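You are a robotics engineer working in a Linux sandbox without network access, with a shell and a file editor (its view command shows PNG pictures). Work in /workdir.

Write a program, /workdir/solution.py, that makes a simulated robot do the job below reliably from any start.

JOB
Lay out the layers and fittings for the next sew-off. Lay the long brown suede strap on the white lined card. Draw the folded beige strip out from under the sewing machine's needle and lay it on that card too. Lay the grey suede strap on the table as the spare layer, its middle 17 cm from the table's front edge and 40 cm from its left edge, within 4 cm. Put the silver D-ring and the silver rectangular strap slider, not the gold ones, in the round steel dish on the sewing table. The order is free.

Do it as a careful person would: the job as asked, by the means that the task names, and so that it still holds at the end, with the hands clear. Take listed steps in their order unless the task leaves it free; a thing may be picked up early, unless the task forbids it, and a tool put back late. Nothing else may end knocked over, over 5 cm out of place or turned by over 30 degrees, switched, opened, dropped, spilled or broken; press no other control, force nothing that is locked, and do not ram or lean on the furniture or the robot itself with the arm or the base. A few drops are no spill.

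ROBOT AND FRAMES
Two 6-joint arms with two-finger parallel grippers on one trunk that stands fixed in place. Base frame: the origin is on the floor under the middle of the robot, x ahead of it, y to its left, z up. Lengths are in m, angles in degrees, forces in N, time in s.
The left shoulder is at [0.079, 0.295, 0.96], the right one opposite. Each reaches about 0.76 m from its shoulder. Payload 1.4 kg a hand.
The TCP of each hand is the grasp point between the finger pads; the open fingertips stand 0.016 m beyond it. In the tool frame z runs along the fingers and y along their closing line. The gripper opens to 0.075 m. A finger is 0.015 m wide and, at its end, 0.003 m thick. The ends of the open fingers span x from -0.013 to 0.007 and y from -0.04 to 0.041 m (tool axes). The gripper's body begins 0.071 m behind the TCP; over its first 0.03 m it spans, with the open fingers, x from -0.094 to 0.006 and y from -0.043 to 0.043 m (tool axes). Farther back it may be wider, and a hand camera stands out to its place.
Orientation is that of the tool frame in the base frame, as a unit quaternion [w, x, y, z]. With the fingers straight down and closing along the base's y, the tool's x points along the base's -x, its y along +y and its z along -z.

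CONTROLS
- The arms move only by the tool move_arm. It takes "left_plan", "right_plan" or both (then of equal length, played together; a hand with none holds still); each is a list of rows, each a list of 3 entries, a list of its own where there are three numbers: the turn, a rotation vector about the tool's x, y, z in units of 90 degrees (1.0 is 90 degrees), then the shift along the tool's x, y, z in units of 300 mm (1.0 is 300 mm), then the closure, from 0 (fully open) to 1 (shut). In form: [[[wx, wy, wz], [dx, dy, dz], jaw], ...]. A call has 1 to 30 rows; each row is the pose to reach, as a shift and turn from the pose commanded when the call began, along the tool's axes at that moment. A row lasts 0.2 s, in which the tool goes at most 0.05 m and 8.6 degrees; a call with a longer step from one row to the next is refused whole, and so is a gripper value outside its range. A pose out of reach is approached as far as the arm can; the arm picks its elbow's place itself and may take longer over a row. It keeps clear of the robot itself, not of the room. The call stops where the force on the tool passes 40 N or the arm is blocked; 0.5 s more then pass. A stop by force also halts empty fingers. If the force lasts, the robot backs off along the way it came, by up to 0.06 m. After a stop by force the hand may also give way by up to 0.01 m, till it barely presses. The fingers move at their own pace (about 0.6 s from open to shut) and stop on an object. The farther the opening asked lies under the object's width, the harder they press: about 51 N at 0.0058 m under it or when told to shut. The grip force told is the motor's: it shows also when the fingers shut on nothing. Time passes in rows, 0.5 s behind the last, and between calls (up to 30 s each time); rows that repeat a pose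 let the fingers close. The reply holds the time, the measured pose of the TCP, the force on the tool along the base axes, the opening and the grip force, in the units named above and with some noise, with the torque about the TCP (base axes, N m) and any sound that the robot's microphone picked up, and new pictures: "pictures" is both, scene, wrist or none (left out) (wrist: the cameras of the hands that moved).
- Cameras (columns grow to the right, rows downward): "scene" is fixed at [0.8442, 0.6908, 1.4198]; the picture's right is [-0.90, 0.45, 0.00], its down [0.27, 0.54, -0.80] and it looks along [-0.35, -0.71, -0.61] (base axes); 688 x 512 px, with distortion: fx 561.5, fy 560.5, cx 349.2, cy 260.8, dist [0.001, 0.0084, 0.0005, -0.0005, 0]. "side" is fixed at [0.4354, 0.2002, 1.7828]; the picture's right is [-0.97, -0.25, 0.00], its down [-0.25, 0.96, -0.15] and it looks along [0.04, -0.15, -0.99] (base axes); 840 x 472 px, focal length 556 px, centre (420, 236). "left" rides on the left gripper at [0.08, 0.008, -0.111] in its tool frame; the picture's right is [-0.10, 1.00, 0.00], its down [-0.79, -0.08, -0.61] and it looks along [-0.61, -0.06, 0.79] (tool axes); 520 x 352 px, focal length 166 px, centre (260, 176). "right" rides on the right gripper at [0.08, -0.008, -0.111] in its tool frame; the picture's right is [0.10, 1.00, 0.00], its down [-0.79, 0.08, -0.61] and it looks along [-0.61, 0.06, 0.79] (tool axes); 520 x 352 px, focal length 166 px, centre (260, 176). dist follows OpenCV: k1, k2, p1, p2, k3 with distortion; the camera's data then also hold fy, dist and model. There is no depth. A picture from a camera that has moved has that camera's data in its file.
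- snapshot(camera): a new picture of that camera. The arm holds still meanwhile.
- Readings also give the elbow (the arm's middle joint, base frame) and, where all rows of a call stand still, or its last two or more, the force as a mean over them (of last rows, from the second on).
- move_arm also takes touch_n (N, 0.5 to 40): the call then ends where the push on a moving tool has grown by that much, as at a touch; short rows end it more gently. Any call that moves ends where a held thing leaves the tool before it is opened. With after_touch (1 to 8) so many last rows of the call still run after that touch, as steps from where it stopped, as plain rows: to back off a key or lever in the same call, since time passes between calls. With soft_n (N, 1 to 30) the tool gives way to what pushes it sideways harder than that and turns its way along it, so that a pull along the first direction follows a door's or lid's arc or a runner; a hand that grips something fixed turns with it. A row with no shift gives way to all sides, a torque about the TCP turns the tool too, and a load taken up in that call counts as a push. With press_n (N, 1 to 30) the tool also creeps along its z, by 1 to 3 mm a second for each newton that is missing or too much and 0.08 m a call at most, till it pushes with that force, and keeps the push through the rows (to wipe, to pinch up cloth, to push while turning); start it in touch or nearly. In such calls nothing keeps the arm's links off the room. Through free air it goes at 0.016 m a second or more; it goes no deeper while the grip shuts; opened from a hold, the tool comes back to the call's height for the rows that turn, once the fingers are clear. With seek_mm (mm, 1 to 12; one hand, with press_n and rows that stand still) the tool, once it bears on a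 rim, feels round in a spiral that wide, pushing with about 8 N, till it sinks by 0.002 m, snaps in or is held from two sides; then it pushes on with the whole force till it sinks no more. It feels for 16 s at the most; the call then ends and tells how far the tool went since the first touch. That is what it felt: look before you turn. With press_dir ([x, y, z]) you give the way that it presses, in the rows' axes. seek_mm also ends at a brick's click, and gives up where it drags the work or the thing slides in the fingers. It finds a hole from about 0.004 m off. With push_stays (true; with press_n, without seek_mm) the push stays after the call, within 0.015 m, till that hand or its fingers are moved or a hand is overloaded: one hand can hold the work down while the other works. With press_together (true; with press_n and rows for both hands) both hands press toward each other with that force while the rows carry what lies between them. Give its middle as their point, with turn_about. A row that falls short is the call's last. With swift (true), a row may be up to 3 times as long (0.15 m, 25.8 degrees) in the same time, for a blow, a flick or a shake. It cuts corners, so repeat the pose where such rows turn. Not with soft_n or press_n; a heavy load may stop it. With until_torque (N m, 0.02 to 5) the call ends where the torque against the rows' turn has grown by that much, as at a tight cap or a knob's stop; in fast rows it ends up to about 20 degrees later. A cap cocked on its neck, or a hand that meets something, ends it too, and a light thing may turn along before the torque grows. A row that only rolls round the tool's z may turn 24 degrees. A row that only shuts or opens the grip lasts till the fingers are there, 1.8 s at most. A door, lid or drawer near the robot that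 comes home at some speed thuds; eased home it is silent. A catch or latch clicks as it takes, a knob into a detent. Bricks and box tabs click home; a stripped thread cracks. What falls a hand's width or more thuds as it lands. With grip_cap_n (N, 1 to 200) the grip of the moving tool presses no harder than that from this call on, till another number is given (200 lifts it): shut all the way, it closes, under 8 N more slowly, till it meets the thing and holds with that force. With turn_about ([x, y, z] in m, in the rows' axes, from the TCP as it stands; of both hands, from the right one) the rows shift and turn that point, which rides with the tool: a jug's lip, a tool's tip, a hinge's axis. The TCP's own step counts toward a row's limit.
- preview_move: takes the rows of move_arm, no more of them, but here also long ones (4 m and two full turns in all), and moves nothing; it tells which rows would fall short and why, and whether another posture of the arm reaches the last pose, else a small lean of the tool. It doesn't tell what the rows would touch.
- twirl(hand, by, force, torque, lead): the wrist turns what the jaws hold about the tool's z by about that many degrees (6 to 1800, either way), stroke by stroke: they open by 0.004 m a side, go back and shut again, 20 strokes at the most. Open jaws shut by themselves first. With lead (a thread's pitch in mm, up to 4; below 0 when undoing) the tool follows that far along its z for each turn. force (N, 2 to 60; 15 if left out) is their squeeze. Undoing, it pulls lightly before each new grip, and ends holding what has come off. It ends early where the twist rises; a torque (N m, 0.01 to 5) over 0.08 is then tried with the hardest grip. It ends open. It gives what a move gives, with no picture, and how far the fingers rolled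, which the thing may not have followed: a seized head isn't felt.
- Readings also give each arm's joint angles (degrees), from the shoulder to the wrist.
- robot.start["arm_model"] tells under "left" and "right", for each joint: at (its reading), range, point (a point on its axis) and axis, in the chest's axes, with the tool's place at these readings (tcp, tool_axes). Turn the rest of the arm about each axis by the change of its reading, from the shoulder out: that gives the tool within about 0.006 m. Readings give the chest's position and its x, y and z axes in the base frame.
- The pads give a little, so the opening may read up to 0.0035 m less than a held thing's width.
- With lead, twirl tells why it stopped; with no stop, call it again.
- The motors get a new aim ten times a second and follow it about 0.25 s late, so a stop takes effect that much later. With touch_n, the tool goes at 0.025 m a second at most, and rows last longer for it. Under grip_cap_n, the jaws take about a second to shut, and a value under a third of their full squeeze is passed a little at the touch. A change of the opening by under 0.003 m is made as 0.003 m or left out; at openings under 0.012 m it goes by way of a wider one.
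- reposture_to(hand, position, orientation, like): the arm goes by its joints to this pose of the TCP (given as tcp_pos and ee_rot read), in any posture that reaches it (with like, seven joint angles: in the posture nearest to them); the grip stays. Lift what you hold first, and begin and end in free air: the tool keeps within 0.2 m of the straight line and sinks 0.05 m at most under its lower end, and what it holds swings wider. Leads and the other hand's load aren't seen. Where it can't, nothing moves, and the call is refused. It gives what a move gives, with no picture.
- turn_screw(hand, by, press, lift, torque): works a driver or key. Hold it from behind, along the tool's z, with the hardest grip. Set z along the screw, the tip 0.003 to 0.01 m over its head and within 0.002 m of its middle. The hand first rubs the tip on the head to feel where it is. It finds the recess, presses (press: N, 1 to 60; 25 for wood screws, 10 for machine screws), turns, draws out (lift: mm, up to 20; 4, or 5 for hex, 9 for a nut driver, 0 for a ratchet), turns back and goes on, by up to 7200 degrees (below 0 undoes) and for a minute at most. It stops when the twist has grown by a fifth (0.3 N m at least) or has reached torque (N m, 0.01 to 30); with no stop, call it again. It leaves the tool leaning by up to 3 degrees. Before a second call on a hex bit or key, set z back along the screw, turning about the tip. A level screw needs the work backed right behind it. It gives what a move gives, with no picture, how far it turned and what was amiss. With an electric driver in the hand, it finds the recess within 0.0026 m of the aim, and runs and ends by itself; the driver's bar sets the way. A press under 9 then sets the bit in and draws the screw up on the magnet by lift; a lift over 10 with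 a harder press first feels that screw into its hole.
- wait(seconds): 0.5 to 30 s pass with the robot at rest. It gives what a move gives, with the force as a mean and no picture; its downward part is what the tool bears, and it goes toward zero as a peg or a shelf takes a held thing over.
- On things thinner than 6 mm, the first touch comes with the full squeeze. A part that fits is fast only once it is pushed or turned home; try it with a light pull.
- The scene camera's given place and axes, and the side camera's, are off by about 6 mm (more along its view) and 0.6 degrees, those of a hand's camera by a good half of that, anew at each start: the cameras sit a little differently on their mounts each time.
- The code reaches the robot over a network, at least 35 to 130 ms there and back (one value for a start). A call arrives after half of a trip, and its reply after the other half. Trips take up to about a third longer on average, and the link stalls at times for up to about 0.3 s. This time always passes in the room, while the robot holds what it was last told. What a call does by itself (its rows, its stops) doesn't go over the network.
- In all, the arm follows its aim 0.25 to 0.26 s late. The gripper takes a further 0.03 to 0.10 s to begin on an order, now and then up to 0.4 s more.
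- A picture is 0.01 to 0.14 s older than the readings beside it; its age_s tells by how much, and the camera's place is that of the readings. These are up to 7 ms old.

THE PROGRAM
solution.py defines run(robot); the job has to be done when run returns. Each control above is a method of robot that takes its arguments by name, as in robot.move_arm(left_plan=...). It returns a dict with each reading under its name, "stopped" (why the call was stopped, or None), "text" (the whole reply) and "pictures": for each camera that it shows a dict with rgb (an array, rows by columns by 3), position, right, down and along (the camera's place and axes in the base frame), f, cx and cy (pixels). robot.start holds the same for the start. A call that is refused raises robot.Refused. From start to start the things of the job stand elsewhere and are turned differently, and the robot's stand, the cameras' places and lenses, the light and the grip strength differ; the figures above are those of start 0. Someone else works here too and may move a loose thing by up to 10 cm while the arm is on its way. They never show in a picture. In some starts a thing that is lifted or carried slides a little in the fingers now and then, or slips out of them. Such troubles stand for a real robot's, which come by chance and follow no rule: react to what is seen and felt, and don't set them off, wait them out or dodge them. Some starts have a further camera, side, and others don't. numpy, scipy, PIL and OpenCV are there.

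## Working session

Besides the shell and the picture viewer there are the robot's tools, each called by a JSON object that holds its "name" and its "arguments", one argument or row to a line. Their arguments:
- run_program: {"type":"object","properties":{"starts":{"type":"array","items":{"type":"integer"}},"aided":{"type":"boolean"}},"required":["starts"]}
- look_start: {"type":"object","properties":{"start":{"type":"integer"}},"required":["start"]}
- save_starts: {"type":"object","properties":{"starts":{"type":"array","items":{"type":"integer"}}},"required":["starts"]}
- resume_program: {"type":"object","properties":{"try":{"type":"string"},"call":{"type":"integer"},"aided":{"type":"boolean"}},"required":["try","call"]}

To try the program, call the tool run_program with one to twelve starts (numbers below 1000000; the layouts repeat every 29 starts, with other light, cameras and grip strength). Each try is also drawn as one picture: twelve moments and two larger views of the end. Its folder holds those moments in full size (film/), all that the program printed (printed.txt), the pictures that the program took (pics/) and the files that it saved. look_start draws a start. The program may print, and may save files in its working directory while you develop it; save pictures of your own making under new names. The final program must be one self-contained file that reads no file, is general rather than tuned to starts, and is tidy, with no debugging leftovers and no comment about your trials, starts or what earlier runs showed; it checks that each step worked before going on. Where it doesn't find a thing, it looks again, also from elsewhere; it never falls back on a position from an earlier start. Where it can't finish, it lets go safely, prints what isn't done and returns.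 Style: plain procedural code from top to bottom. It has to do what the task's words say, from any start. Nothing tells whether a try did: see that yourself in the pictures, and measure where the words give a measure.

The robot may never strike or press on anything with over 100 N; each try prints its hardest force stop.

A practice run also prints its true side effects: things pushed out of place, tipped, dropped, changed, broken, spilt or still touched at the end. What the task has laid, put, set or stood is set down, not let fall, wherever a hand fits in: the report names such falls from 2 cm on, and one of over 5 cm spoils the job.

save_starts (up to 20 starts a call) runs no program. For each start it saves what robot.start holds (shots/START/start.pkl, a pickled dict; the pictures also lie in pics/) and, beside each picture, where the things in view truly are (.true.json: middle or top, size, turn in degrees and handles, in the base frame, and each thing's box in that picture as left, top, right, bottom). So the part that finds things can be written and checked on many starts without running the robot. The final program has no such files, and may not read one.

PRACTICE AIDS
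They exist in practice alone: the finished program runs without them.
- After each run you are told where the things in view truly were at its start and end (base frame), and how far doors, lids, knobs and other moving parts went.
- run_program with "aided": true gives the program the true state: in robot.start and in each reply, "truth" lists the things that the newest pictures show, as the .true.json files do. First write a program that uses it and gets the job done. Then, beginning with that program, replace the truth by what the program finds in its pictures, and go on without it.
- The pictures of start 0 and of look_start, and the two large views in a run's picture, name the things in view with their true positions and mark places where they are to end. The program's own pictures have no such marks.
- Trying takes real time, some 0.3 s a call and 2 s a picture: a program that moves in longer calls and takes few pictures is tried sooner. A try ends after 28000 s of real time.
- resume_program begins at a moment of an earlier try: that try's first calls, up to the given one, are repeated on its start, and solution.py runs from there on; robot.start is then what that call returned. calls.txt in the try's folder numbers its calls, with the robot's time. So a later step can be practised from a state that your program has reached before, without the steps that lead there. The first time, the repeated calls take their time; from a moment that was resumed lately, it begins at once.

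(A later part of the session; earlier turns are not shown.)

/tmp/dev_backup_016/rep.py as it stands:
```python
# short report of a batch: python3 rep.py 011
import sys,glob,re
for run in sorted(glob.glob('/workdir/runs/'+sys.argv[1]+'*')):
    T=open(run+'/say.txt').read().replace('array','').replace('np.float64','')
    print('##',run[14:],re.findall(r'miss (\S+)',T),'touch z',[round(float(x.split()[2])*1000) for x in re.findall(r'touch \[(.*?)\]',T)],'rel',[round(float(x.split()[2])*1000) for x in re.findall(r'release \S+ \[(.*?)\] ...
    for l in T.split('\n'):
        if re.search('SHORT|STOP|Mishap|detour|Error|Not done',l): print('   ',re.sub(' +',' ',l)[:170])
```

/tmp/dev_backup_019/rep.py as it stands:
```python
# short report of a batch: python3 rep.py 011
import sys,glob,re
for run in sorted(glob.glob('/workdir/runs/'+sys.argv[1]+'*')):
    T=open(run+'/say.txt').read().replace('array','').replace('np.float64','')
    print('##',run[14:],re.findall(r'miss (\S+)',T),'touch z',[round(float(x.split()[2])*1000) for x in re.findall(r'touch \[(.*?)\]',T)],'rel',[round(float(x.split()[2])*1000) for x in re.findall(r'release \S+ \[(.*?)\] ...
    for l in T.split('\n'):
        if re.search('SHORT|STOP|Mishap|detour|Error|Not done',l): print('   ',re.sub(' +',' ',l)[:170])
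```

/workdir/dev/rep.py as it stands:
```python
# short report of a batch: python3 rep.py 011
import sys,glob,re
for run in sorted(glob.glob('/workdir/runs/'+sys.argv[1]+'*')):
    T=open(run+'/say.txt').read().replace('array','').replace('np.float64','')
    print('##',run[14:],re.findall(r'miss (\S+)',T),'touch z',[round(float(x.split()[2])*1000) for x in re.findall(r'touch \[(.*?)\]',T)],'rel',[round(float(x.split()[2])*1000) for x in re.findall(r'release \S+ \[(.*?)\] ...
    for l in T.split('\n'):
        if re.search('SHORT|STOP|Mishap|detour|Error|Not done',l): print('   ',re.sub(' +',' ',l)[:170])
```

{"name": "run_program", "arguments": {
  "starts": [178,187,191,180,198,174,183,193],
  "aided": true
}}

```text
start 178: the program ran to its end; ended at 376 s after 234 calls; force stops 0; side effects: none; picture: runs/023_start178/film.png
truly, at the start (base frame, m): suede strap middle [0.55, 0.26, 0.761], its own corners [[0.474, 0.277, 0.763], [0.477, 0.232, 0.761], [0.626, 0.243, 0.761], [0.623, 0.288, 0.763]], 100% lying open; job card middle [0.605, 0.054, 0.76], turned 111.0 degrees; folded suede strip middle [0.802, 0.0, 0.83], its own corners [[0.857, 0.019, 0.859], [0.857, -0.019, 0.859], [0.855, -0.019, 0.861], [0.855, 0.018, 0.861]], 45% lying open; suede strap middle [0.531, 0.449, 0.761], its own corners [[0.458, 0.477, 0.763], [0.454, 0.432, 0.761], [0.603, 0.42, 0.761], [0.607, 0.465, 0.763]], 100% lying open; sewing table front top [0.51, -0.1, 0.76], turned -90.0 degrees; D-ring middle [0.395, -0.188, 0.762], turned -82.0 degrees; fittings dish middle [0.582, -0.149, 0.781], turned -3.0 degrees; strap slider middle [0.51, -0.043, 0.762], turned 164.0 degrees; zigzag slider middle [0.751, -0.1, 1.001], slid to 0.0 (shut 0.0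, open 0.036)
truly, at the end (base frame, m): suede strap middle [0.615, 0.084, 0.767], its own corners [[0.579, 0.153, 0.762], [0.547, 0.121, 0.761], [0.654, 0.017, 0.765], [0.684, 0.049, 0.77]], 100% lying open; job card middle [0.603, 0.055, 0.76], turned 116.0 degrees; folded suede strip middle [0.575, 0.048, 0.771], its own corners [[0.634, 0.039, 0.796], [0.617, 0.006, 0.796], [0.614, 0.005, 0.796], [0.632, 0.038, 0.797]], 45% lying open; suede strap middle [0.547, 0.263, 0.766], its own corners [[0.472, 0.284, 0.761], [0.473, 0.239, 0.761], [0.621, 0.241, 0.77], [0.621, 0.286, 0.769]], 100% lying open; sewing table front top [0.51, -0.1, 0.76], turned -90.0 degrees; D-ring middle [0.579, -0.124, 0.776], turned -85.0 degrees; fittings dish middle [0.582, -0.149, 0.781], turned -3.0 degrees; strap slider middle [0.579, -0.167, 0.776], turned 160.0 degrees
truly, parts that move: zigzag slider slides from 0 (shut) to 36 (open) mm: 0 at the start, 0 to 0 on the way, 0 at the end; slide plate slides from 0 (shut) to 50 (open) mm: 0 at the start, 0 to 0 on the way, 0 at the end; leather clip jaw turns from 0 (shut) to 28 (open) degrees: -0 at the start, -0 to -0 on the way, -0 at the end; thread tension dial turns from 0 (shut) to 240 (open) degrees: -0 at the start, -0 to -0 on the way, 0 at the end; presser foot thumb screw turns from 0 (shut) to 90 (open) degrees: 0 at the start, 0 to 0 on the way, 0 at the end; presser foot slides from 0 (shut) to 12 (open) mm: 11.4 at the start, 11.4 to 11.7 on the way, 11.7 at the end; thread take-up lever turns from -25 (shut) to 60 (open) degrees: 0 at the start, 0 to 0 on the way, 0 at the end; foot pressure knob turns from 0 (shut) to 180 (open) degrees: 90 at the start, 90 to 90 on the way, 90 at the end
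All is laid out.

start 187: the program ran to its end; ended at 384 s after 250 calls; force stops 0; side effects: none; picture: runs/023_start187/film.png
truly, at the start (base frame, m): suede strap middle [0.55, 0.26, 0.761], its own corners [[0.474, 0.277, 0.763], [0.477, 0.232, 0.761], [0.626, 0.243, 0.761], [0.623, 0.288, 0.763]], 100% lying open; job card middle [0.569, 0.062, 0.76], turned -8.0 degrees; folded suede strip middle [0.802, 0.0, 0.83], its own corners [[0.857, 0.019, 0.859], [0.857, -0.019, 0.859], [0.855, -0.019, 0.861], [0.855, 0.018, 0.861]], 45% lying open; suede strap middle [0.531, 0.449, 0.761], its own corners [[0.458, 0.477, 0.763], [0.454, 0.432, 0.761], [0.603, 0.42, 0.761], [0.607, 0.465, 0.763]], 100% lying open; sewing table front top [0.51, -0.1, 0.76], turned -90.0 degrees; D-ring middle [0.42, -0.085, 0.762], turned 177.0 degrees; fittings dish middle [0.499, -0.272, 0.781], turned -22.0 degrees; strap slider middle [0.517, -0.136, 0.762], turned -158.0 degrees; zigzag slider middle [0.751, -0.1, 1.001], slid to 0.0 (shut 0.0, open 0.036)
truly, at the end (base frame, m): suede strap middle [0.572, 0.086, 0.767], its own corners [[0.502, 0.12, 0.771], [0.495, 0.076, 0.774], [0.642, 0.052, 0.761], [0.649, 0.097, 0.762]], 100% lying open; job card middle [0.573, 0.064, 0.76], turned -8.0 degrees; folded suede strip middle [0.559, 0.043, 0.77], its own corners [[0.626, 0.041, 0.782], [0.616, 0.006, 0.779], [0.615, 0.014, 0.791], [0.623, 0.05, 0.788]], 50% lying open; suede strap middle [0.542, 0.264, 0.766], its own corners [[0.467, 0.285, 0.762], [0.468, 0.24, 0.761], [0.616, 0.242, 0.77], [0.616, 0.287, 0.769]], 100% lying open; sewing table front top [0.51, -0.1, 0.76], turned -90.0 degrees; D-ring middle [0.493, -0.247, 0.776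], turned 171.0 degrees; fittings dish middle [0.499, -0.272, 0.781], turned -22.0 degrees; strap slider middle [0.493, -0.292, 0.776], turned -160.0 degrees
truly, parts that move: zigzag slider slides from 0 (shut) to 36 (open) mm: 0 at the start, 0 to 0 on the way, 0 at the end; slide plate slides from 0 (shut) to 50 (open) mm: 0 at the start, 0 to 0 on the way, 0 at the end; leather clip jaw turns from 0 (shut) to 28 (open) degrees: -0 at the start, -0 to -0 on the way, -0 at the end; thread tension dial turns from 0 (shut) to 240 (open) degrees: -0 at the start, -0 to -0 on the way, 0 at the end; presser foot slides from 0 (shut) to 12 (open) mm: 11.4 at the start, 11.4 to 11.7 on the way, 11.7 at the end; presser foot lever turns from 0 (shut) to 85 (open) degrees: 81.1 at the start, 81.1 to 83.4 on the way, 83.2 at the end; needle bar slides from -24 (shut) to 10 (open) mm: -0 at the start, -0 to -0 on the way, -0 at the end; presser foot thumb screw turns from 0 (shut) to 90 (open) degrees: 0 at the start, 0 to 0 on the way, 0 at the end
All is laid out.

start 191: the program ran to its end; ended at 355 s after 220 calls; force stops 0; side effects: none; picture: runs/023_start191/film.png
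truly, at the start (base frame, m): suede strap middle [0.55, 0.21, 0.761], its own corners [[0.474, 0.227, 0.763], [0.477, 0.182, 0.761], [0.626, 0.193, 0.761], [0.623, 0.238, 0.763]], 100% lying open; job card middle [0.596, 0.042, 0.76], turned -41.0 degrees; folded suede strip middle [0.802, -0.05, 0.83], its own corners [[0.857, -0.031, 0.859], [0.857, -0.069, 0.859], [0.855, -0.069, 0.861], [0.855, -0.032, 0.861]], 45% lying open; suede strap middle [0.531, 0.399, 0.761], its own corners [[0.458, 0.427, 0.763], [0.454, 0.382, 0.761], [0.603, 0.37, 0.761], [0.607, 0.415, 0.763]], 100% lying open; sewing table front top [0.51, -0.15, 0.76], turned -90.0 degrees; D-ring middle [0.43, 0.025, 0.762], turned -10.0 degrees; fittings dish middle [0.599, -0.299, 0.781], turned -163.0 degrees; strap slider middle [0.611, -0.103, 0.762], turned 113.0 degrees; zigzag slider middle [0.751, -0.15, 1.001], slid to 0.0 (shut 0.0, open 0.036)
truly, at the end (base frame, m): suede strap middle [0.611, 0.064, 0.767], its own corners [[0.57, 0.13, 0.761], [0.54, 0.097, 0.761], [0.653, -0.001, 0.766], [0.682, 0.034, 0.77]], 100% lying open; job card middle [0.598, 0.041, 0.76], turned -37.0 degrees; folded suede strip middle [0.583, 0.029, 0.771], its own corners [[0.64, 0.014, 0.795], [0.619, -0.017, 0.795], [0.616, -0.02, 0.797], [0.638, 0.011, 0.798]], 46% lying open; suede strap middle [0.546, 0.213, 0.764], its own corners [[0.471, 0.235, 0.763], [0.471, 0.19, 0.762], [0.621, 0.191, 0.765], [0.62, 0.236, 0.765]], 100% lying open; sewing table front top [0.51, -0.15, 0.76], turned -90.0 degrees; D-ring middle [0.599, -0.279, 0.776], turned -11.0 degrees; fittings dish middle [0.599, -0.299, 0.781], turned -163.0 degrees; strap slider middle [0.601, -0.326, 0.776], turned 130.0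 degrees
truly, parts that move: zigzag slider slides from 0 (shut) to 36 (open) mm: 0 at the start, 0 to 0 on the way, 0 at the end; leather clip jaw turns from 0 (shut) to 28 (open) degrees: -0 at the start, -0 to -0 on the way, -0 at the end; slide plate slides from 0 (shut) to 50 (open) mm: 0 at the start, 0 to 0 on the way, 0 at the end; thread tension dial turns from 0 (shut) to 240 (open) degrees: -0 at the start, -0 to -0 on the way, 0 at the end; presser foot slides from 0 (shut) to 12 (open) mm: 11.4 at the start, 11.4 to 11.7 on the way, 11.7 at the end; foot pressure knob turns from 0 (shut) to 180 (open) degrees: 90 at the start, 90 to 90 on the way, 90 at the end; stitch length dial turns from 0 (shut) to 250 (open) degrees: 200 at the start, 200 to 200 on the way, 200 at the end; reverse button slides from 0 (shut) to 7 (open) mm: -0 at the start, -0 to -0 on the way, -0 at the end
All is laid out.

start 180: the program ran to its end; ended at 344 s after 230 calls; force stops 0; side effects: none; picture: runs/023_start180/film.png
truly, at the start (base frame, m): suede strap middle [0.5, 0.21, 0.761], its own corners [[0.424, 0.227, 0.763], [0.427, 0.182, 0.761], [0.576, 0.193, 0.761], [0.573, 0.238, 0.763]], 100% lying open; job card middle [0.519, 0.113, 0.76], turned 152.0 degrees; folded suede strip middle [0.752, -0.05, 0.83], its own corners [[0.807, -0.031, 0.859], [0.807, -0.069, 0.859], [0.805, -0.069, 0.861], [0.805, -0.032, 0.861]], 45% lying open; suede strap middle [0.481, 0.399, 0.761], its own corners [[0.408, 0.427, 0.763], [0.404, 0.382, 0.761], [0.553, 0.37, 0.761], [0.557, 0.415, 0.763]], 100% lying open; sewing table front top [0.46, -0.15, 0.76], turned -90.0 degrees; D-ring middle [0.366, 0.043, 0.762], turned 4.0 degrees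; fittings dish middle [0.412, -0.192, 0.781], turned 70.0 degrees; strap slider middle [0.508, 0.003, 0.762], turned -147.0 degrees; zigzag slider middle [0.701, -0.15, 1.001], slid to 0.0 (shut 0.0, open 0.036); thread tension dial middle [0.71, -0.088, 0.926], turned to -0.0 degrees (shut 0.0, open 240.0); stitch length dial middle [0.702, -0.272, 0.972], turned to 200.0 degrees (shut 0.0, open 250.0); reverse button middle [0.705, -0.272, 0.917], slid to -0.0 (shut 0.0, open 0.007); drop feed knob middle [0.693, -0.255, 0.832], turned to 0.0 degrees (shut 0.0, open 90.0); power switch middle [0.705, -0.282, 0.882], slid to 0.02 (shut 0.0, open 0.02); bobbin winder latch middle [0.729, -0.274, 1.051], slid to 0.0 (shut 0.0, open 0.008)
truly, at the end (base frame, m): suede strap middle [0.529, 0.136, 0.767], its own corners [[0.475, 0.191, 0.761], [0.454, 0.151, 0.761], [0.584, 0.081, 0.766], [0.605, 0.119, 0.767]], 100% lying open; job card middle [0.521, 0.113, 0.76], turned 151.0 degrees; folded suede strip middle [0.516, 0.095, 0.771], its own corners [[0.574, 0.089, 0.797], [0.559, 0.055, 0.797], [0.557, 0.054, 0.797], [0.573, 0.088, 0.798]], 44% lying open; suede strap middle [0.495, 0.221, 0.765], its own corners [[0.421, 0.243, 0.762], [0.421, 0.199, 0.762], [0.57, 0.199, 0.768], [0.57, 0.244, 0.767]], 100% lying open; sewing table front top [0.46, -0.15, 0.76], turned -90.0 degrees; D-ring middle [0.418, -0.173, 0.776], turned -13.0 degrees; fittings dish middle [0.412, -0.192, 0.781], turned 70.0 degrees; strap slider middle [0.419, -0.214, 0.776], turned -150.0 degrees; stitch length dial middle [0.702, -0.272, 0.972], turned to 200.0 degrees (shut 0.0, open 250.0)
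truly, parts that move: zigzag slider slides from 0 (shut) to 36 (open) mm: 0 at the start, 0 to 0 on the way, 0 at the end; thread tension dial turns from 0 (shut) to 240 (open) degrees: -0 at the start, -0 to -0 on the way, 0 at the end; stitch length dial turns from 0 (shut) to 250 (open) degrees: 200 at the start, 200 to 200 on the way, 200 at the end; reverse button slides from 0 (shut) to 7 (open) mm: -0 at the start, -0 to -0 on the way, -0 at the end; drop feed knob turns from 0 (shut) to 90 (open) degrees: 0 at the start, 0 to 0 on the way, 0 at the end; power switch slides from 0 (shut) to 20 (open) mm: 20 at the start, 20 to 20 on the way, 20 at the end; bobbin winder latch slides from 0 (shut) to 8 (open) mm: 0 at the start, 0 to 0 on the way, 0 at the end; leather clip jaw turns from 0 (shut) to 28 (open) degrees: -0 at the start, -0 to -0 on the way, -0 at the end
All is laid out.

start 198: the program ran to its end; ended at 934 s after 524 calls; force stops 10, the hardest at 40 N; side effects: none; picture: runs/023_start198/film.png
truly, at the start (base frame, m): suede strap middle [0.55, 0.21, 0.761], its own corners [[0.474, 0.227, 0.763], [0.477, 0.182, 0.761], [0.626, 0.193, 0.761], [0.623, 0.238, 0.763]], 100% lying open; job card middle [0.509, 0.089, 0.76], turned 158.0 degrees; folded suede strip middle [0.802, -0.05, 0.83], its own corners [[0.857, -0.031, 0.859], [0.857, -0.069, 0.859], [0.855, -0.069, 0.861], [0.855, -0.032, 0.861]], 45% lying open; suede strap middle [0.531, 0.399, 0.761], its own corners [[0.458, 0.427, 0.763], [0.454, 0.382, 0.761], [0.603, 0.37, 0.761], [0.607, 0.415, 0.763]], 100% lying open; sewing table front top [0.51, -0.15, 0.76], turned -90.0 degrees; D-ring middle [0.406, -0.15, 0.762], turned 93.0 degrees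; fittings dish middle [0.539, -0.303, 0.781], turned -146.0 degrees; strap slider middle [0.526, -0.056, 0.762], turned 17.0 degrees; zigzag slider middle [0.751, -0.15, 1.001], slid to 0.0 (shut 0.0, open 0.036)
truly, at the end (base frame, m): suede strap middle [0.499, 0.077, 0.767], its own corners [[0.441, 0.128, 0.761], [0.422, 0.088, 0.761], [0.558, 0.027, 0.766], [0.576, 0.068, 0.77]], 100% lying open; job card middle [0.509, 0.089, 0.76], turned 159.0 degrees; folded suede strip middle [0.807, -0.048, 0.831], its own corners [[0.865, -0.046, 0.859], [0.854, -0.082, 0.859], [0.852, -0.082, 0.86], [0.863, -0.046, 0.86]], 46% lying open; suede strap middle [0.549, 0.212, 0.767], its own corners [[0.475, 0.233, 0.762], [0.475, 0.188, 0.761], [0.624, 0.19, 0.77], [0.623, 0.234, 0.77]], 98% lying open; sewing table front top [0.51, -0.15, 0.76], turned -90.0 degrees; D-ring middle [0.485, -0.288, 0.776], turned 81.0 degrees; fittings dish middle [0.485, -0.312, 0.781], turned -146.0 degrees; strap slider middle [0.526, -0.056, 0.762], turned 17.0 degrees
truly, parts that move: zigzag slider slides from 0 (shut) to 36 (open) mm: 0 at the start, 0 to 0 on the way, 0 at the end; leather clip jaw turns from 0 (shut) to 28 (open) degrees: -0 at the start, -0 to -0 on the way, -0 at the end; slide plate slides from 0 (shut) to 50 (open) mm: 0 at the start, 0 to 0 on the way, 0 at the end; thread tension dial turns from 0 (shut) to 240 (open) degrees: -0 at the start, -0 to -0 on the way, 0 at the end; needle bar slides from -24 (shut) to 10 (open) mm: -0 at the start, -0 to -0 on the way, -0 at the end; presser foot thumb screw turns from 0 (shut) to 90 (open) degrees: 0 at the start, 0 to 0 on the way, 0 at the end; presser foot slides from 0 (shut) to 12 (open) mm: 11.4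 at the start, 11.4 to 11.7 on the way, 11.7 at the end; foot pressure knob turns from 0 (shut) to 180 (open) degrees: 90 at the start, 90 to 90 on the way, 90 at the end
Mishap: the right hand was stopped (stopped in row 10 (right hand): the force on the tool passed its limit at 40 N (the readings are from after the stop); the commanded pose is now the measured one).
Mishap: the right hand was stopped (stopped in row 13 (right hand): the force on the tool passed its limit at 40 N (the readings are from after the stop); the commanded pose is now the measured one).
Mishap: the right hand was stopped (stopped in row 3 (right hand): the force on the tool passed its limit at 40 N (the readings are from after the stop); the commanded pose is now the measured one).
Mishap: the right hand was stopped (stopped in row 19 (right hand): the force on the tool passed its limit at 40 N (the readings are from after the stop); the commanded pose is now the measured one).
Mishap: the right hand was stopped (stopped in row 16 (right hand): the force on the tool passed its limit at 40 N (the readings are from after the stop); the commanded pose is now the measured one).
Mishap: the right hand was stopped (stopped in row 2 (right hand): the force on the tool passed its limit at 40 N (the readings are from after the stop); the commanded pose is now the measured one).
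Mishap: the right hand was stopped (stopped in row 2 (right hand): the force on the tool passed its limit at 40 N (the readings are from after the stop); the commanded pose is now the measured one).
Mishap: the right hand was stopped (stopped in row 6 (right hand): the force on the tool passed its limit at 40 N (the readings are from after the stop); the commanded pose is now the measured one).
Mishap: the right hand was stopped (stopped in row 5 (right hand): the force on the tool passed its limit at 40 N (the readings are from after the stop); the commanded pose is now the measured one).
Mishap: the right hand was stopped (stopped in row 4 (right hand): the force on the tool passed its limit at 40 N (the readings are from after the stop); the commanded pose is now the measured one).
Mishap: the fingers missed the beige strip.
Mishap: the fingers missed the beige strip.
Mishap: the beige strip can't be found.
Mishap: the fingers missed the beige strip.
Mishap: the beige strip can't be found.
Mishap: the beige strip can't be found.
Not done: strap slider, beige strip.

start 174: the program ran to its end; ended at 358 s after 232 calls; force stops 0; side effects: none; picture: runs/023_start174/film.png
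truly, at the start (base frame, m): suede strap middle [0.5, 0.21, 0.761], its own corners [[0.424, 0.227, 0.763], [0.427, 0.182, 0.761], [0.576, 0.193, 0.761], [0.573, 0.238, 0.763]], 100% lying open; job card middle [0.551, 0.086, 0.76], turned -1.0 degrees; folded suede strip middle [0.752, -0.049, 0.83], its own corners [[0.807, -0.031, 0.859], [0.807, -0.068, 0.859], [0.805, -0.069, 0.861], [0.805, -0.031, 0.861]], 45% lying open; suede strap middle [0.48, 0.399, 0.761], its own corners [[0.408, 0.427, 0.763], [0.404, 0.382, 0.761], [0.553, 0.371, 0.761], [0.557, 0.415, 0.763]], 100% lying open; sewing table front top [0.46, -0.15, 0.76], turned -90.0 degrees; D-ring middle [0.382, -0.021, 0.762], turned 131.0 degrees; fittings dish middle [0.466, -0.144, 0.781], turned 1.0 degrees; strap slider middle [0.467, 0.015, 0.762], turned 148.0 degrees; doubled suede offcut middle [0.673, 0.225, 0.762], its own corners [[0.729, 0.252, 0.761], [0.733, 0.208, 0.761], [0.724, 0.209, 0.762], [0.719, 0.253, 0.762]], 55% lying open; doubled suede offcut middle [0.678, 0.295, 0.762], its own corners [[0.74, 0.332, 0.761], [0.75, 0.293, 0.761], [0.739, 0.287, 0.762], [0.731, 0.326, 0.762]], 56% lying open; doubled suede offcut middle [0.689, 0.149, 0.762], its own corners [[0.735, 0.198, 0.761], [0.754, 0.161, 0.761], [0.749, 0.155, 0.762], [0.73, 0.193, 0.762]], 55% lying open; zigzag slider middle [0.701, -0.15, 1.001], slid to 0.0 (shut 0.0, open 0.036)
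truly, at the end (base frame, m): suede strap middle [0.551, 0.118, 0.767], its own corners [[0.478, 0.144, 0.761], [0.476, 0.099, 0.761], [0.625, 0.094, 0.766], [0.626, 0.139, 0.769]], 99% lying open; job card middle [0.553, 0.087, 0.76], turned -1.0 degrees; folded suede strip middle [0.552, 0.073, 0.771], its own corners [[0.614, 0.092, 0.785], [0.614, 0.055, 0.785], [0.614, 0.055, 0.792], [0.613, 0.093, 0.792]], 45% lying open; suede strap middle [0.495, 0.211, 0.765], its own corners [[0.42, 0.232, 0.762], [0.421, 0.187, 0.761], [0.569, 0.189, 0.768], [0.569, 0.234, 0.767]], 100% lying open; sewing table front top [0.46, -0.15, 0.76], turned -90.0 degrees; D-ring middle [0.467, -0.122, 0.776], turned 120.0 degrees; fittings dish middle [0.466, -0.144, 0.781], turned 1.0 degrees; strap slider middle [0.465, -0.17, 0.776], turned 150.0 degrees; stitch length dial middle [0.702, -0.272, 0.972], turned to 200.0 degrees (shut 0.0, open 250.0)
truly, parts that move: zigzag slider slides from 0 (shut) to 36 (open) mm: 0 at the start, 0 to 0 on the way, 0 at the end; stitch length dial turns from 0 (shut) to 250 (open) degrees: 200 at the start, 200 to 200 on the way, 200 at the end; leather clip jaw turns from 0 (shut) to 28 (open) degrees: -0 at the start, -0 to -0 on the way, -0 at the end; slide plate slides from 0 (shut) to 50 (open) mm: 0 at the start, 0 to 0 on the way, 0 at the end; thread tension dial turns from 0 (shut) to 240 (open) degrees: -0 at the start, -0 to -0 on the way, 0 at the end; presser foot thumb screw turns from 0 (shut) to 90 (open) degrees: 0 at the start, 0 to 0 on the way, 0 at the end; presser foot slides from 0 (shut) to 12 (open) mm: 11.4 at the start, 11.4 to 11.7 on the way, 11.7 at the end; foot pressure knob turns from 0 (shut) to 180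 (open) degrees: 90 at the start, 90 to 90 on the way, 90 at the end
All is laid out.

start 183: the program ran to its end; ended at 389 s after 250 calls; force stops 1, the hardest at 40 N; side effects: none; picture: runs/023_start183/film.png
truly, at the start (base frame, m): suede strap middle [0.45, 0.26, 0.761], its own corners [[0.374, 0.277, 0.763], [0.377, 0.232, 0.761], [0.526, 0.243, 0.761], [0.523, 0.288, 0.763]], 100% lying open; job card middle [0.467, 0.034, 0.76], turned 6.0 degrees; folded suede strip middle [0.702, 0.001, 0.83], its own corners [[0.757, 0.019, 0.859], [0.757, -0.018, 0.859], [0.755, -0.019, 0.861], [0.755, 0.019, 0.861]], 45% lying open; suede strap middle [0.43, 0.449, 0.761], its own corners [[0.358, 0.477, 0.763], [0.354, 0.432, 0.761], [0.503, 0.421, 0.761], [0.507, 0.465, 0.763]], 100% lying open; sewing table front top [0.41, -0.1, 0.76], turned -90.0 degrees; D-ring middle [0.345, -0.047, 0.762], turned 158.0 degrees; fittings dish middle [0.469, -0.259, 0.781], turned -143.0 degrees; strap slider middle [0.522, -0.096, 0.762], turned 145.0 degrees; zigzag slider middle [0.651, -0.1, 1.001], slid to 0.0 (shut 0.0, open 0.036); stitch length dial middle [0.652, -0.222, 0.972], turned to 200.0 degrees (shut 0.0, open 250.0); thread tension dial middle [0.66, -0.038, 0.926], turned to -0.0 degrees (shut 0.0, open 240.0); reverse button middle [0.655, -0.222, 0.917], slid to -0.0 (shut 0.0, open 0.007); drop feed knob middle [0.643, -0.205, 0.832], turned to 0.0 degrees (shut 0.0, open 90.0); power switch middle [0.655, -0.232, 0.882], slid to 0.02 (shut 0.0, open 0.02); bobbin winder latch middle [0.679, -0.224, 1.051], slid to 0.0 (shut 0.0, open 0.008); doubled suede offcut middle [0.639, 0.199, 0.762], its own corners [[0.685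, 0.248, 0.761], [0.704, 0.211, 0.761], [0.699, 0.205, 0.762], [0.68, 0.243, 0.762]], 55% lying open
truly, at the end (base frame, m): suede strap middle [0.463, 0.058, 0.767], its own corners [[0.387, 0.075, 0.761], [0.39, 0.03, 0.761], [0.539, 0.043, 0.767], [0.534, 0.087, 0.769]], 100% lying open; job card middle [0.471, 0.035, 0.76], turned 7.0 degrees; folded suede strip middle [0.469, 0.013, 0.77], its own corners [[0.528, 0.041, 0.783], [0.533, 0.004, 0.783], [0.532, 0.0, 0.784], [0.528, 0.037, 0.784]], 48% lying open; suede strap middle [0.452, 0.262, 0.764], its own corners [[0.378, 0.285, 0.765], [0.377, 0.24, 0.765], [0.526, 0.238, 0.764], [0.527, 0.283, 0.764]], 100% lying open; sewing table front top [0.41, -0.1, 0.76], turned -90.0 degrees; D-ring middle [0.468, -0.237, 0.776], turned 152.0 degrees; fittings dish middle [0.469, -0.259, 0.781], turned -143.0 degrees; strap slider middle [0.469, -0.28, 0.776], turned 141.0 degrees; suede brush middle [0.6, -0.6, 0.776], turned -10.0 degrees; speed pedal middle [0.658, -0.46, 0.793], turned to -0.0 degrees (shut 0.0, open 10.0); doubled suede offcut middle [0.628, 0.345, 0.762], its own corners [[0.69, 0.382, 0.761], [0.7, 0.343, 0.761], [0.689, 0.337, 0.762], [0.681, 0.376, 0.762]], 56% lying open; suede eraser middle [0.59, -0.665, 0.769], turned -20.0 degrees; stitch length dial middle [0.652, -0.222, 0.972], turned to 200.0 degrees (shut 0.0, open 250.0); foot control middle [0.66, -0.46, 0.771], turned -90.0 degrees; hand wheel middle [0.7, -0.293, 0.99], turned to -0.1 degrees (shut 0.0, open 360.0); doubled suede offcut middle [0.623, 0.275, 0.762], its own corners [[0.679, 0.302, 0.761], [0.683, 0.258, 0.761], [0.674, 0.259, 0.762], [0.669, 0.303, 0.762]], 55% lying open
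truly, parts that move: zigzag slider slides from 0 (shut) to 36 (open) mm: 0 at the start, 0 to 0 on the way, 0 at the end; stitch length dial turns from 0 (shut) to 250 (open) degrees: 200 at the start, 200 to 200 on the way, 200 at the end; thread tension dial turns from 0 (shut) to 240 (open) degrees: -0 at the start, -0 to -0 on the way, 0 at the end; reverse button slides from 0 (shut) to 7 (open) mm: -0 at the start, -0 to -0 on the way, -0 at the end; drop feed knob turns from 0 (shut) to 90 (open) degrees: 0 at the start, 0 to 0 on the way, 0 at the end; power switch slides from 0 (shut) to 20 (open) mm: 20 at the start, 20 to 20 on the way, 20 at the end; bobbin winder latch slides from 0 (shut) to 8 (open) mm: 0 at the start, 0 to 0 on the way, 0 at the end; foot pressure knob turns from 0 (shut) to 180 (open) degrees: 90 at the start, 90 to 90 on the way, 90 at the end
Mishap: the right hand was stopped (stopped in row 2 (right hand): the force on the tool passed its limit at 40 N (the readings are from after the stop); the commanded pose is now the measured one).
All is laid out.

start 193: the program ran to its end; ended at 417 s after 279 calls; force stops 0; side effects: none; picture: runs/023_start193/film.png
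truly, at the start (base frame, m): suede strap middle [0.5, 0.26, 0.761], its own corners [[0.424, 0.277, 0.763], [0.427, 0.232, 0.761], [0.576, 0.243, 0.761], [0.573, 0.288, 0.763]], 100% lying open; job card middle [0.431, -0.098, 0.76], turned -12.0 degrees; folded suede strip middle [0.752, 0.0, 0.83], its own corners [[0.807, 0.019, 0.859], [0.807, -0.019, 0.859], [0.805, -0.019, 0.861], [0.805, 0.018, 0.861]], 45% lying open; suede strap middle [0.481, 0.449, 0.761], its own corners [[0.408, 0.477, 0.763], [0.404, 0.432, 0.761], [0.553, 0.42, 0.761], [0.557, 0.465, 0.763]], 100% lying open; sewing table front top [0.46, -0.1, 0.76], turned -90.0 degrees; D-ring middle [0.374, -0.196, 0.762], turned -59.0 degrees; fittings dish middle [0.477, -0.305, 0.781], turned 88.0 degrees; strap slider middle [0.541, -0.182, 0.762], turned -5.0 degrees; zigzag slider middle [0.701, -0.1, 1.001], slid to 0.0 (shut 0.0, open 0.036); stitch length dial middle [0.702, -0.222, 0.972], turned to 200.0 degrees (shut 0.0, open 250.0); reverse button middle [0.705, -0.222, 0.917], slid to -0.0 (shut 0.0, open 0.007); thread tension dial middle [0.71, -0.038, 0.926], turned to -0.0 degrees (shut 0.0, open 240.0); drop feed knob middle [0.693, -0.205, 0.832], turned to 0.0 degrees (shut 0.0, open 90.0); power switch middle [0.705, -0.232, 0.882], slid to 0.02 (shut 0.0, open 0.02); bobbin winder latch middle [0.729, -0.224, 1.051], slid to 0.0 (shut 0.0, open 0.008)
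truly, at the end (base frame, m): suede strap middle [0.436, -0.067, 0.773], its own corners [[0.371, -0.027, 0.761], [0.358, -0.068, 0.773], [0.502, -0.106, 0.79], [0.514, -0.066, 0.773]], 97% lying open; job card middle [0.436, -0.1, 0.76], turned -12.0 degrees; folded suede strip middle [0.423, -0.12, 0.77], its own corners [[0.485, -0.1, 0.785], [0.484, -0.138, 0.787], [0.483, -0.139, 0.788], [0.484, -0.101, 0.786]], 48% lying open; suede strap middle [0.499, 0.26, 0.767], its own corners [[0.426, 0.283, 0.761], [0.425, 0.238, 0.761], [0.573, 0.236, 0.771], [0.574, 0.28, 0.77]], 99% lying open; sewing table front top [0.46, -0.1, 0.76], turned -90.0 degrees; D-ring middle [0.437, -0.362, 0.776], turned -28.0 degrees; fittings dish middle [0.44, -0.389, 0.781], turned 88.0 degrees; strap slider middle [0.439, -0.406, 0.776], turned 10.0 degrees; suede brush middle [0.65, -0.6, 0.776], turned -10.0 degrees
truly, parts that move: zigzag slider slides from 0 (shut) to 36 (open) mm: 0 at the start, 0 to 0 on the way, 0 at the end; stitch length dial turns from 0 (shut) to 250 (open) degrees: 200 at the start, 200 to 200 on the way, 200 at the end; reverse button slides from 0 (shut) to 7 (open) mm: -0 at the start, -0 to -0 on the way, -0 at the end; thread tension dial turns from 0 (shut) to 240 (open) degrees: -0 at the start, -0 to -0 on the way, 0 at the end; drop feed knob turns from 0 (shut) to 90 (open) degrees: 0 at the start, 0 to 0 on the way, 0 at the end; power switch slides from 0 (shut) to 20 (open) mm: 20 at the start, 20 to 20 on the way, 20 at the end; bobbin winder latch slides from 0 (shut) to 8 (open) mm: 0 at the start, 0 to 0 on the way, 0 at the end; slide plate slides from 0 (shut) to 50 (open) mm: 0 at the start, 0 to 0 on the way, 0 at the end
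All is laid out.
```

```bash
cd /workdir/dev; python3 rep.py 023; python3 score.py 023
```

```text
## 023_start174 ['0.53'] touch z [3, 1, 4, 1, 2, -1, 7, 6, 6, 5, 6] rel [5, 2, 12, 13, 12] gap [23.8, 34.7, 38.6, 5.1, 2.7, 4.7]
## 023_start178 ['0.52'] touch z [5, 1, 4, 2, 7, -4, 9, 6, 10, 5, 5] rel [7, 4, 18, 20, 10] gap [30.0, 29.6, 34.0, 5.1, 5.9, 4.9]
## 023_start180 ['0.44'] touch z [-4, -5, -6, -3, -7, -8, 0, 4, 5, 4, 6] rel [-3, 0, 13, 12, 13] gap [24.0, 29.8, 36.5, 5.0, 2.9, 4.6]
## 023_start183 ['0.47'] touch z [2, 3, 2, 3, 2, 5, -1, 5, 4, 3, 5, 5] rel [5, 4, 11, 9, 12] gap [24.2, 29.9, 36.8, 5.1, 3.0, 5.1]
    48 STOP stopped in row 2 (right hand): the force on the tool passed its limit at 40 N (the readings are from after the stop); the commanded pose is now the measured one
    48 SHORT []
    48 PRINT Mishap: the right hand was stopped (stopped in row 2 (right hand): the force on the tool passed its limit at 40 N (the readings are from after the stop); the com
## 023_start187 ['0.37'] touch z [3, 2, 1, 2, 1, 8, 7, 3, 3, 2, 1] rel [5, 3, 18, 10, 7] gap [23.8, 29.9, 32.0, 5.1, 5.8, 4.1]
## 023_start191 ['0.43'] touch z [5, 3, 4, 5, 3, -6, 8, 6, 7, 4, 4] rel [6, 10, 14, 19, 12] gap [23.9, 34.9, 36.7, 5.0, 2.9, 6.4]
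## 023_start193 ['0.37'] touch z [2, -5, -2, -1, -4, -2, -2, -3, 8, 1, 6, 0, 0] rel [-4, 1, -1, 14, 13, 5] gap [24.0, 30.0, 29.8, 36.7, 4.8, 6.7, 4.8]
## 023_start198 ['0.54'] touch z [0, -1, -1, 0, 4, 3, 3, 2, 2] rel [0, 8, 14] gap [30.1, 0.0, 0.0, 0.0, 2.9, 2.9]
    76 STOP stopped in row 10 (right hand): the force on the tool passed its limit at 40 N (the readings are from after the stop); the commanded pose is now the measured one
    76 SHORT []
    76 PRINT Mishap: the right hand was stopped (stopped in row 10 (right hand): the force on the tool passed its limit at 40 N (the readings are from after the stop); the co
    91 STOP stopped in row 13 (right hand): the force on the tool passed its limit at 40 N (the readings are from after the stop); the commanded pose is now the measured one
    91 SHORT []
    91 PRINT Mishap: the right hand was stopped (stopped in row 13 (right hand): the force on the tool passed its limit at 40 N (the readings are from after the stop); the co
    106 STOP stopped in row 3 (right hand): the force on the tool passed its limit at 40 N (the readings are from after the stop); the commanded pose is now the measured one
    106 SHORT []
    106 PRINT Mishap: the right hand was stopped (stopped in row 3 (right hand): the force on the tool passed its limit at 40 N (the readings are from after the stop); the co
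    119 STOP stopped in row 19 (right hand): the force on the tool passed its limit at 40 N (the readings are from after the stop); the commanded pose is now the measured one
    119 SHORT []
    119 PRINT Mishap: the right hand was stopped (stopped in row 19 (right hand): the force on the tool passed its limit at 40 N (the readings are from after the stop); the c
    132 STOP stopped in row 16 (right hand): the force on the tool passed its limit at 40 N (the readings are from after the stop); the commanded pose is now the measured one
    132 SHORT []
    132 PRINT Mishap: the right hand was stopped (stopped in row 16 (right hand): the force on the tool passed its limit at 40 N (the readings are from after the stop); the c
    149 STOP stopped in row 2 (right hand): the force on the tool passed its limit at 40 N (the readings are from after the stop); the commanded pose is now the measured one
    149 SHORT []
    149 PRINT Mishap: the right hand was stopped (stopped in row 2 (right hand): the force on the tool passed its limit at 40 N (the readings are from after the stop); the co
    152 STOP stopped in row 2 (right hand): the force on the tool passed its limit at 40 N (the readings are from after the stop); the commanded pose is now the measured one
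    152 SHORT []
    152 PRINT Mishap: the right hand was stopped (stopped in row 2 (right hand): the force on the tool passed its limit at 40 N (the readings are from after the stop); the co
    153 STOP stopped in row 6 (right hand): the force on the tool passed its limit at 40 N (the readings are from after the stop); the commanded pose is now the measured one
    153 SHORT []
    153 PRINT Mishap: the right hand was stopped (stopped in row 6 (right hand): the force on the tool passed its limit at 40 N (the readings are from after the stop); the co
    154 STOP stopped in row 5 (right hand): the force on the tool passed its limit at 40 N (the readings are from after the stop); the commanded pose is now the measured one
    154 SHORT []
    154 PRINT Mishap: the right hand was stopped (stopped in row 5 (right hand): the force on the tool passed its limit at 40 N (the readings are from after the stop); the co
    155 STOP stopped in row 4 (right hand): the force on the tool passed its limit at 40 N (the readings are from after the stop); the commanded pose is now the measured one
    155 SHORT []
    155 PRINT Mishap: the right hand was stopped (stopped in row 4 (right hand): the force on the tool passed its limit at 40 N (the readings are from after the stop); the co
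    170 PRINT Mishap: the fingers missed the beige strip.
    202 PRINT Mishap: the fingers missed the beige strip.
    247 PRINT Mishap: the beige strip can't be found.
    317 PRINT Mishap: the fingers missed the beige strip.
    410 PRINT Mishap: the beige strip can't be found.
    450 PRINT Mishap: the beige strip can't be found.
    525 PRINT Not done: strap slider, beige strip.
023_start174 bro: strip -1,-12 card 2/0° | gre: strip -1,-14 brown -3,31 card 2/0° | end: strip -1,-14 brown -3,31 card 2/0°
023_start178 bro: strip 4,19 card 4/0° | gre: strip 6,28 brown 21,-23 card 2/4° | end: strip 6,28 brown 21,-23 card 2/4°
023_start180 bro: strip -1,17 card 2/-1° | gre: strip -4,18 brown 4,-24 card 2/-1° | end: strip -4,18 brown 4,-24 card 2/-1°
023_start183 bro: strip -6,-17 card 4/0° | gre: strip -5,-22 brown -5,24 card 4/0° | end: strip -5,-22 brown -5,24 card 4/0°
023_start187 bro: strip -10,-19 card 3/0° | gre: strip -11,-23 brown -4,22 card 4/0° | end: strip -11,-23 brown -4,22 card 4/0°
023_start191 bro: strip -1,-15 card 1/4° | gre: strip -5,-19 brown -3,26 card 2/4° | end: strip -5,-19 brown -3,26 card 2/4°
023_start193 bro: strip 14,-9 card 5/0° | gre: strip -9,-22 brown -7,32 card 5/0° | end: strip -9,-22 brown -7,32 card 5/0°
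023_start198 bro: strip -327,21 card 0/1° | gre: strip -327,21 brown 5,15 card 0/1° | end: strip -327,21 brown 5,15 card 0/1°
```

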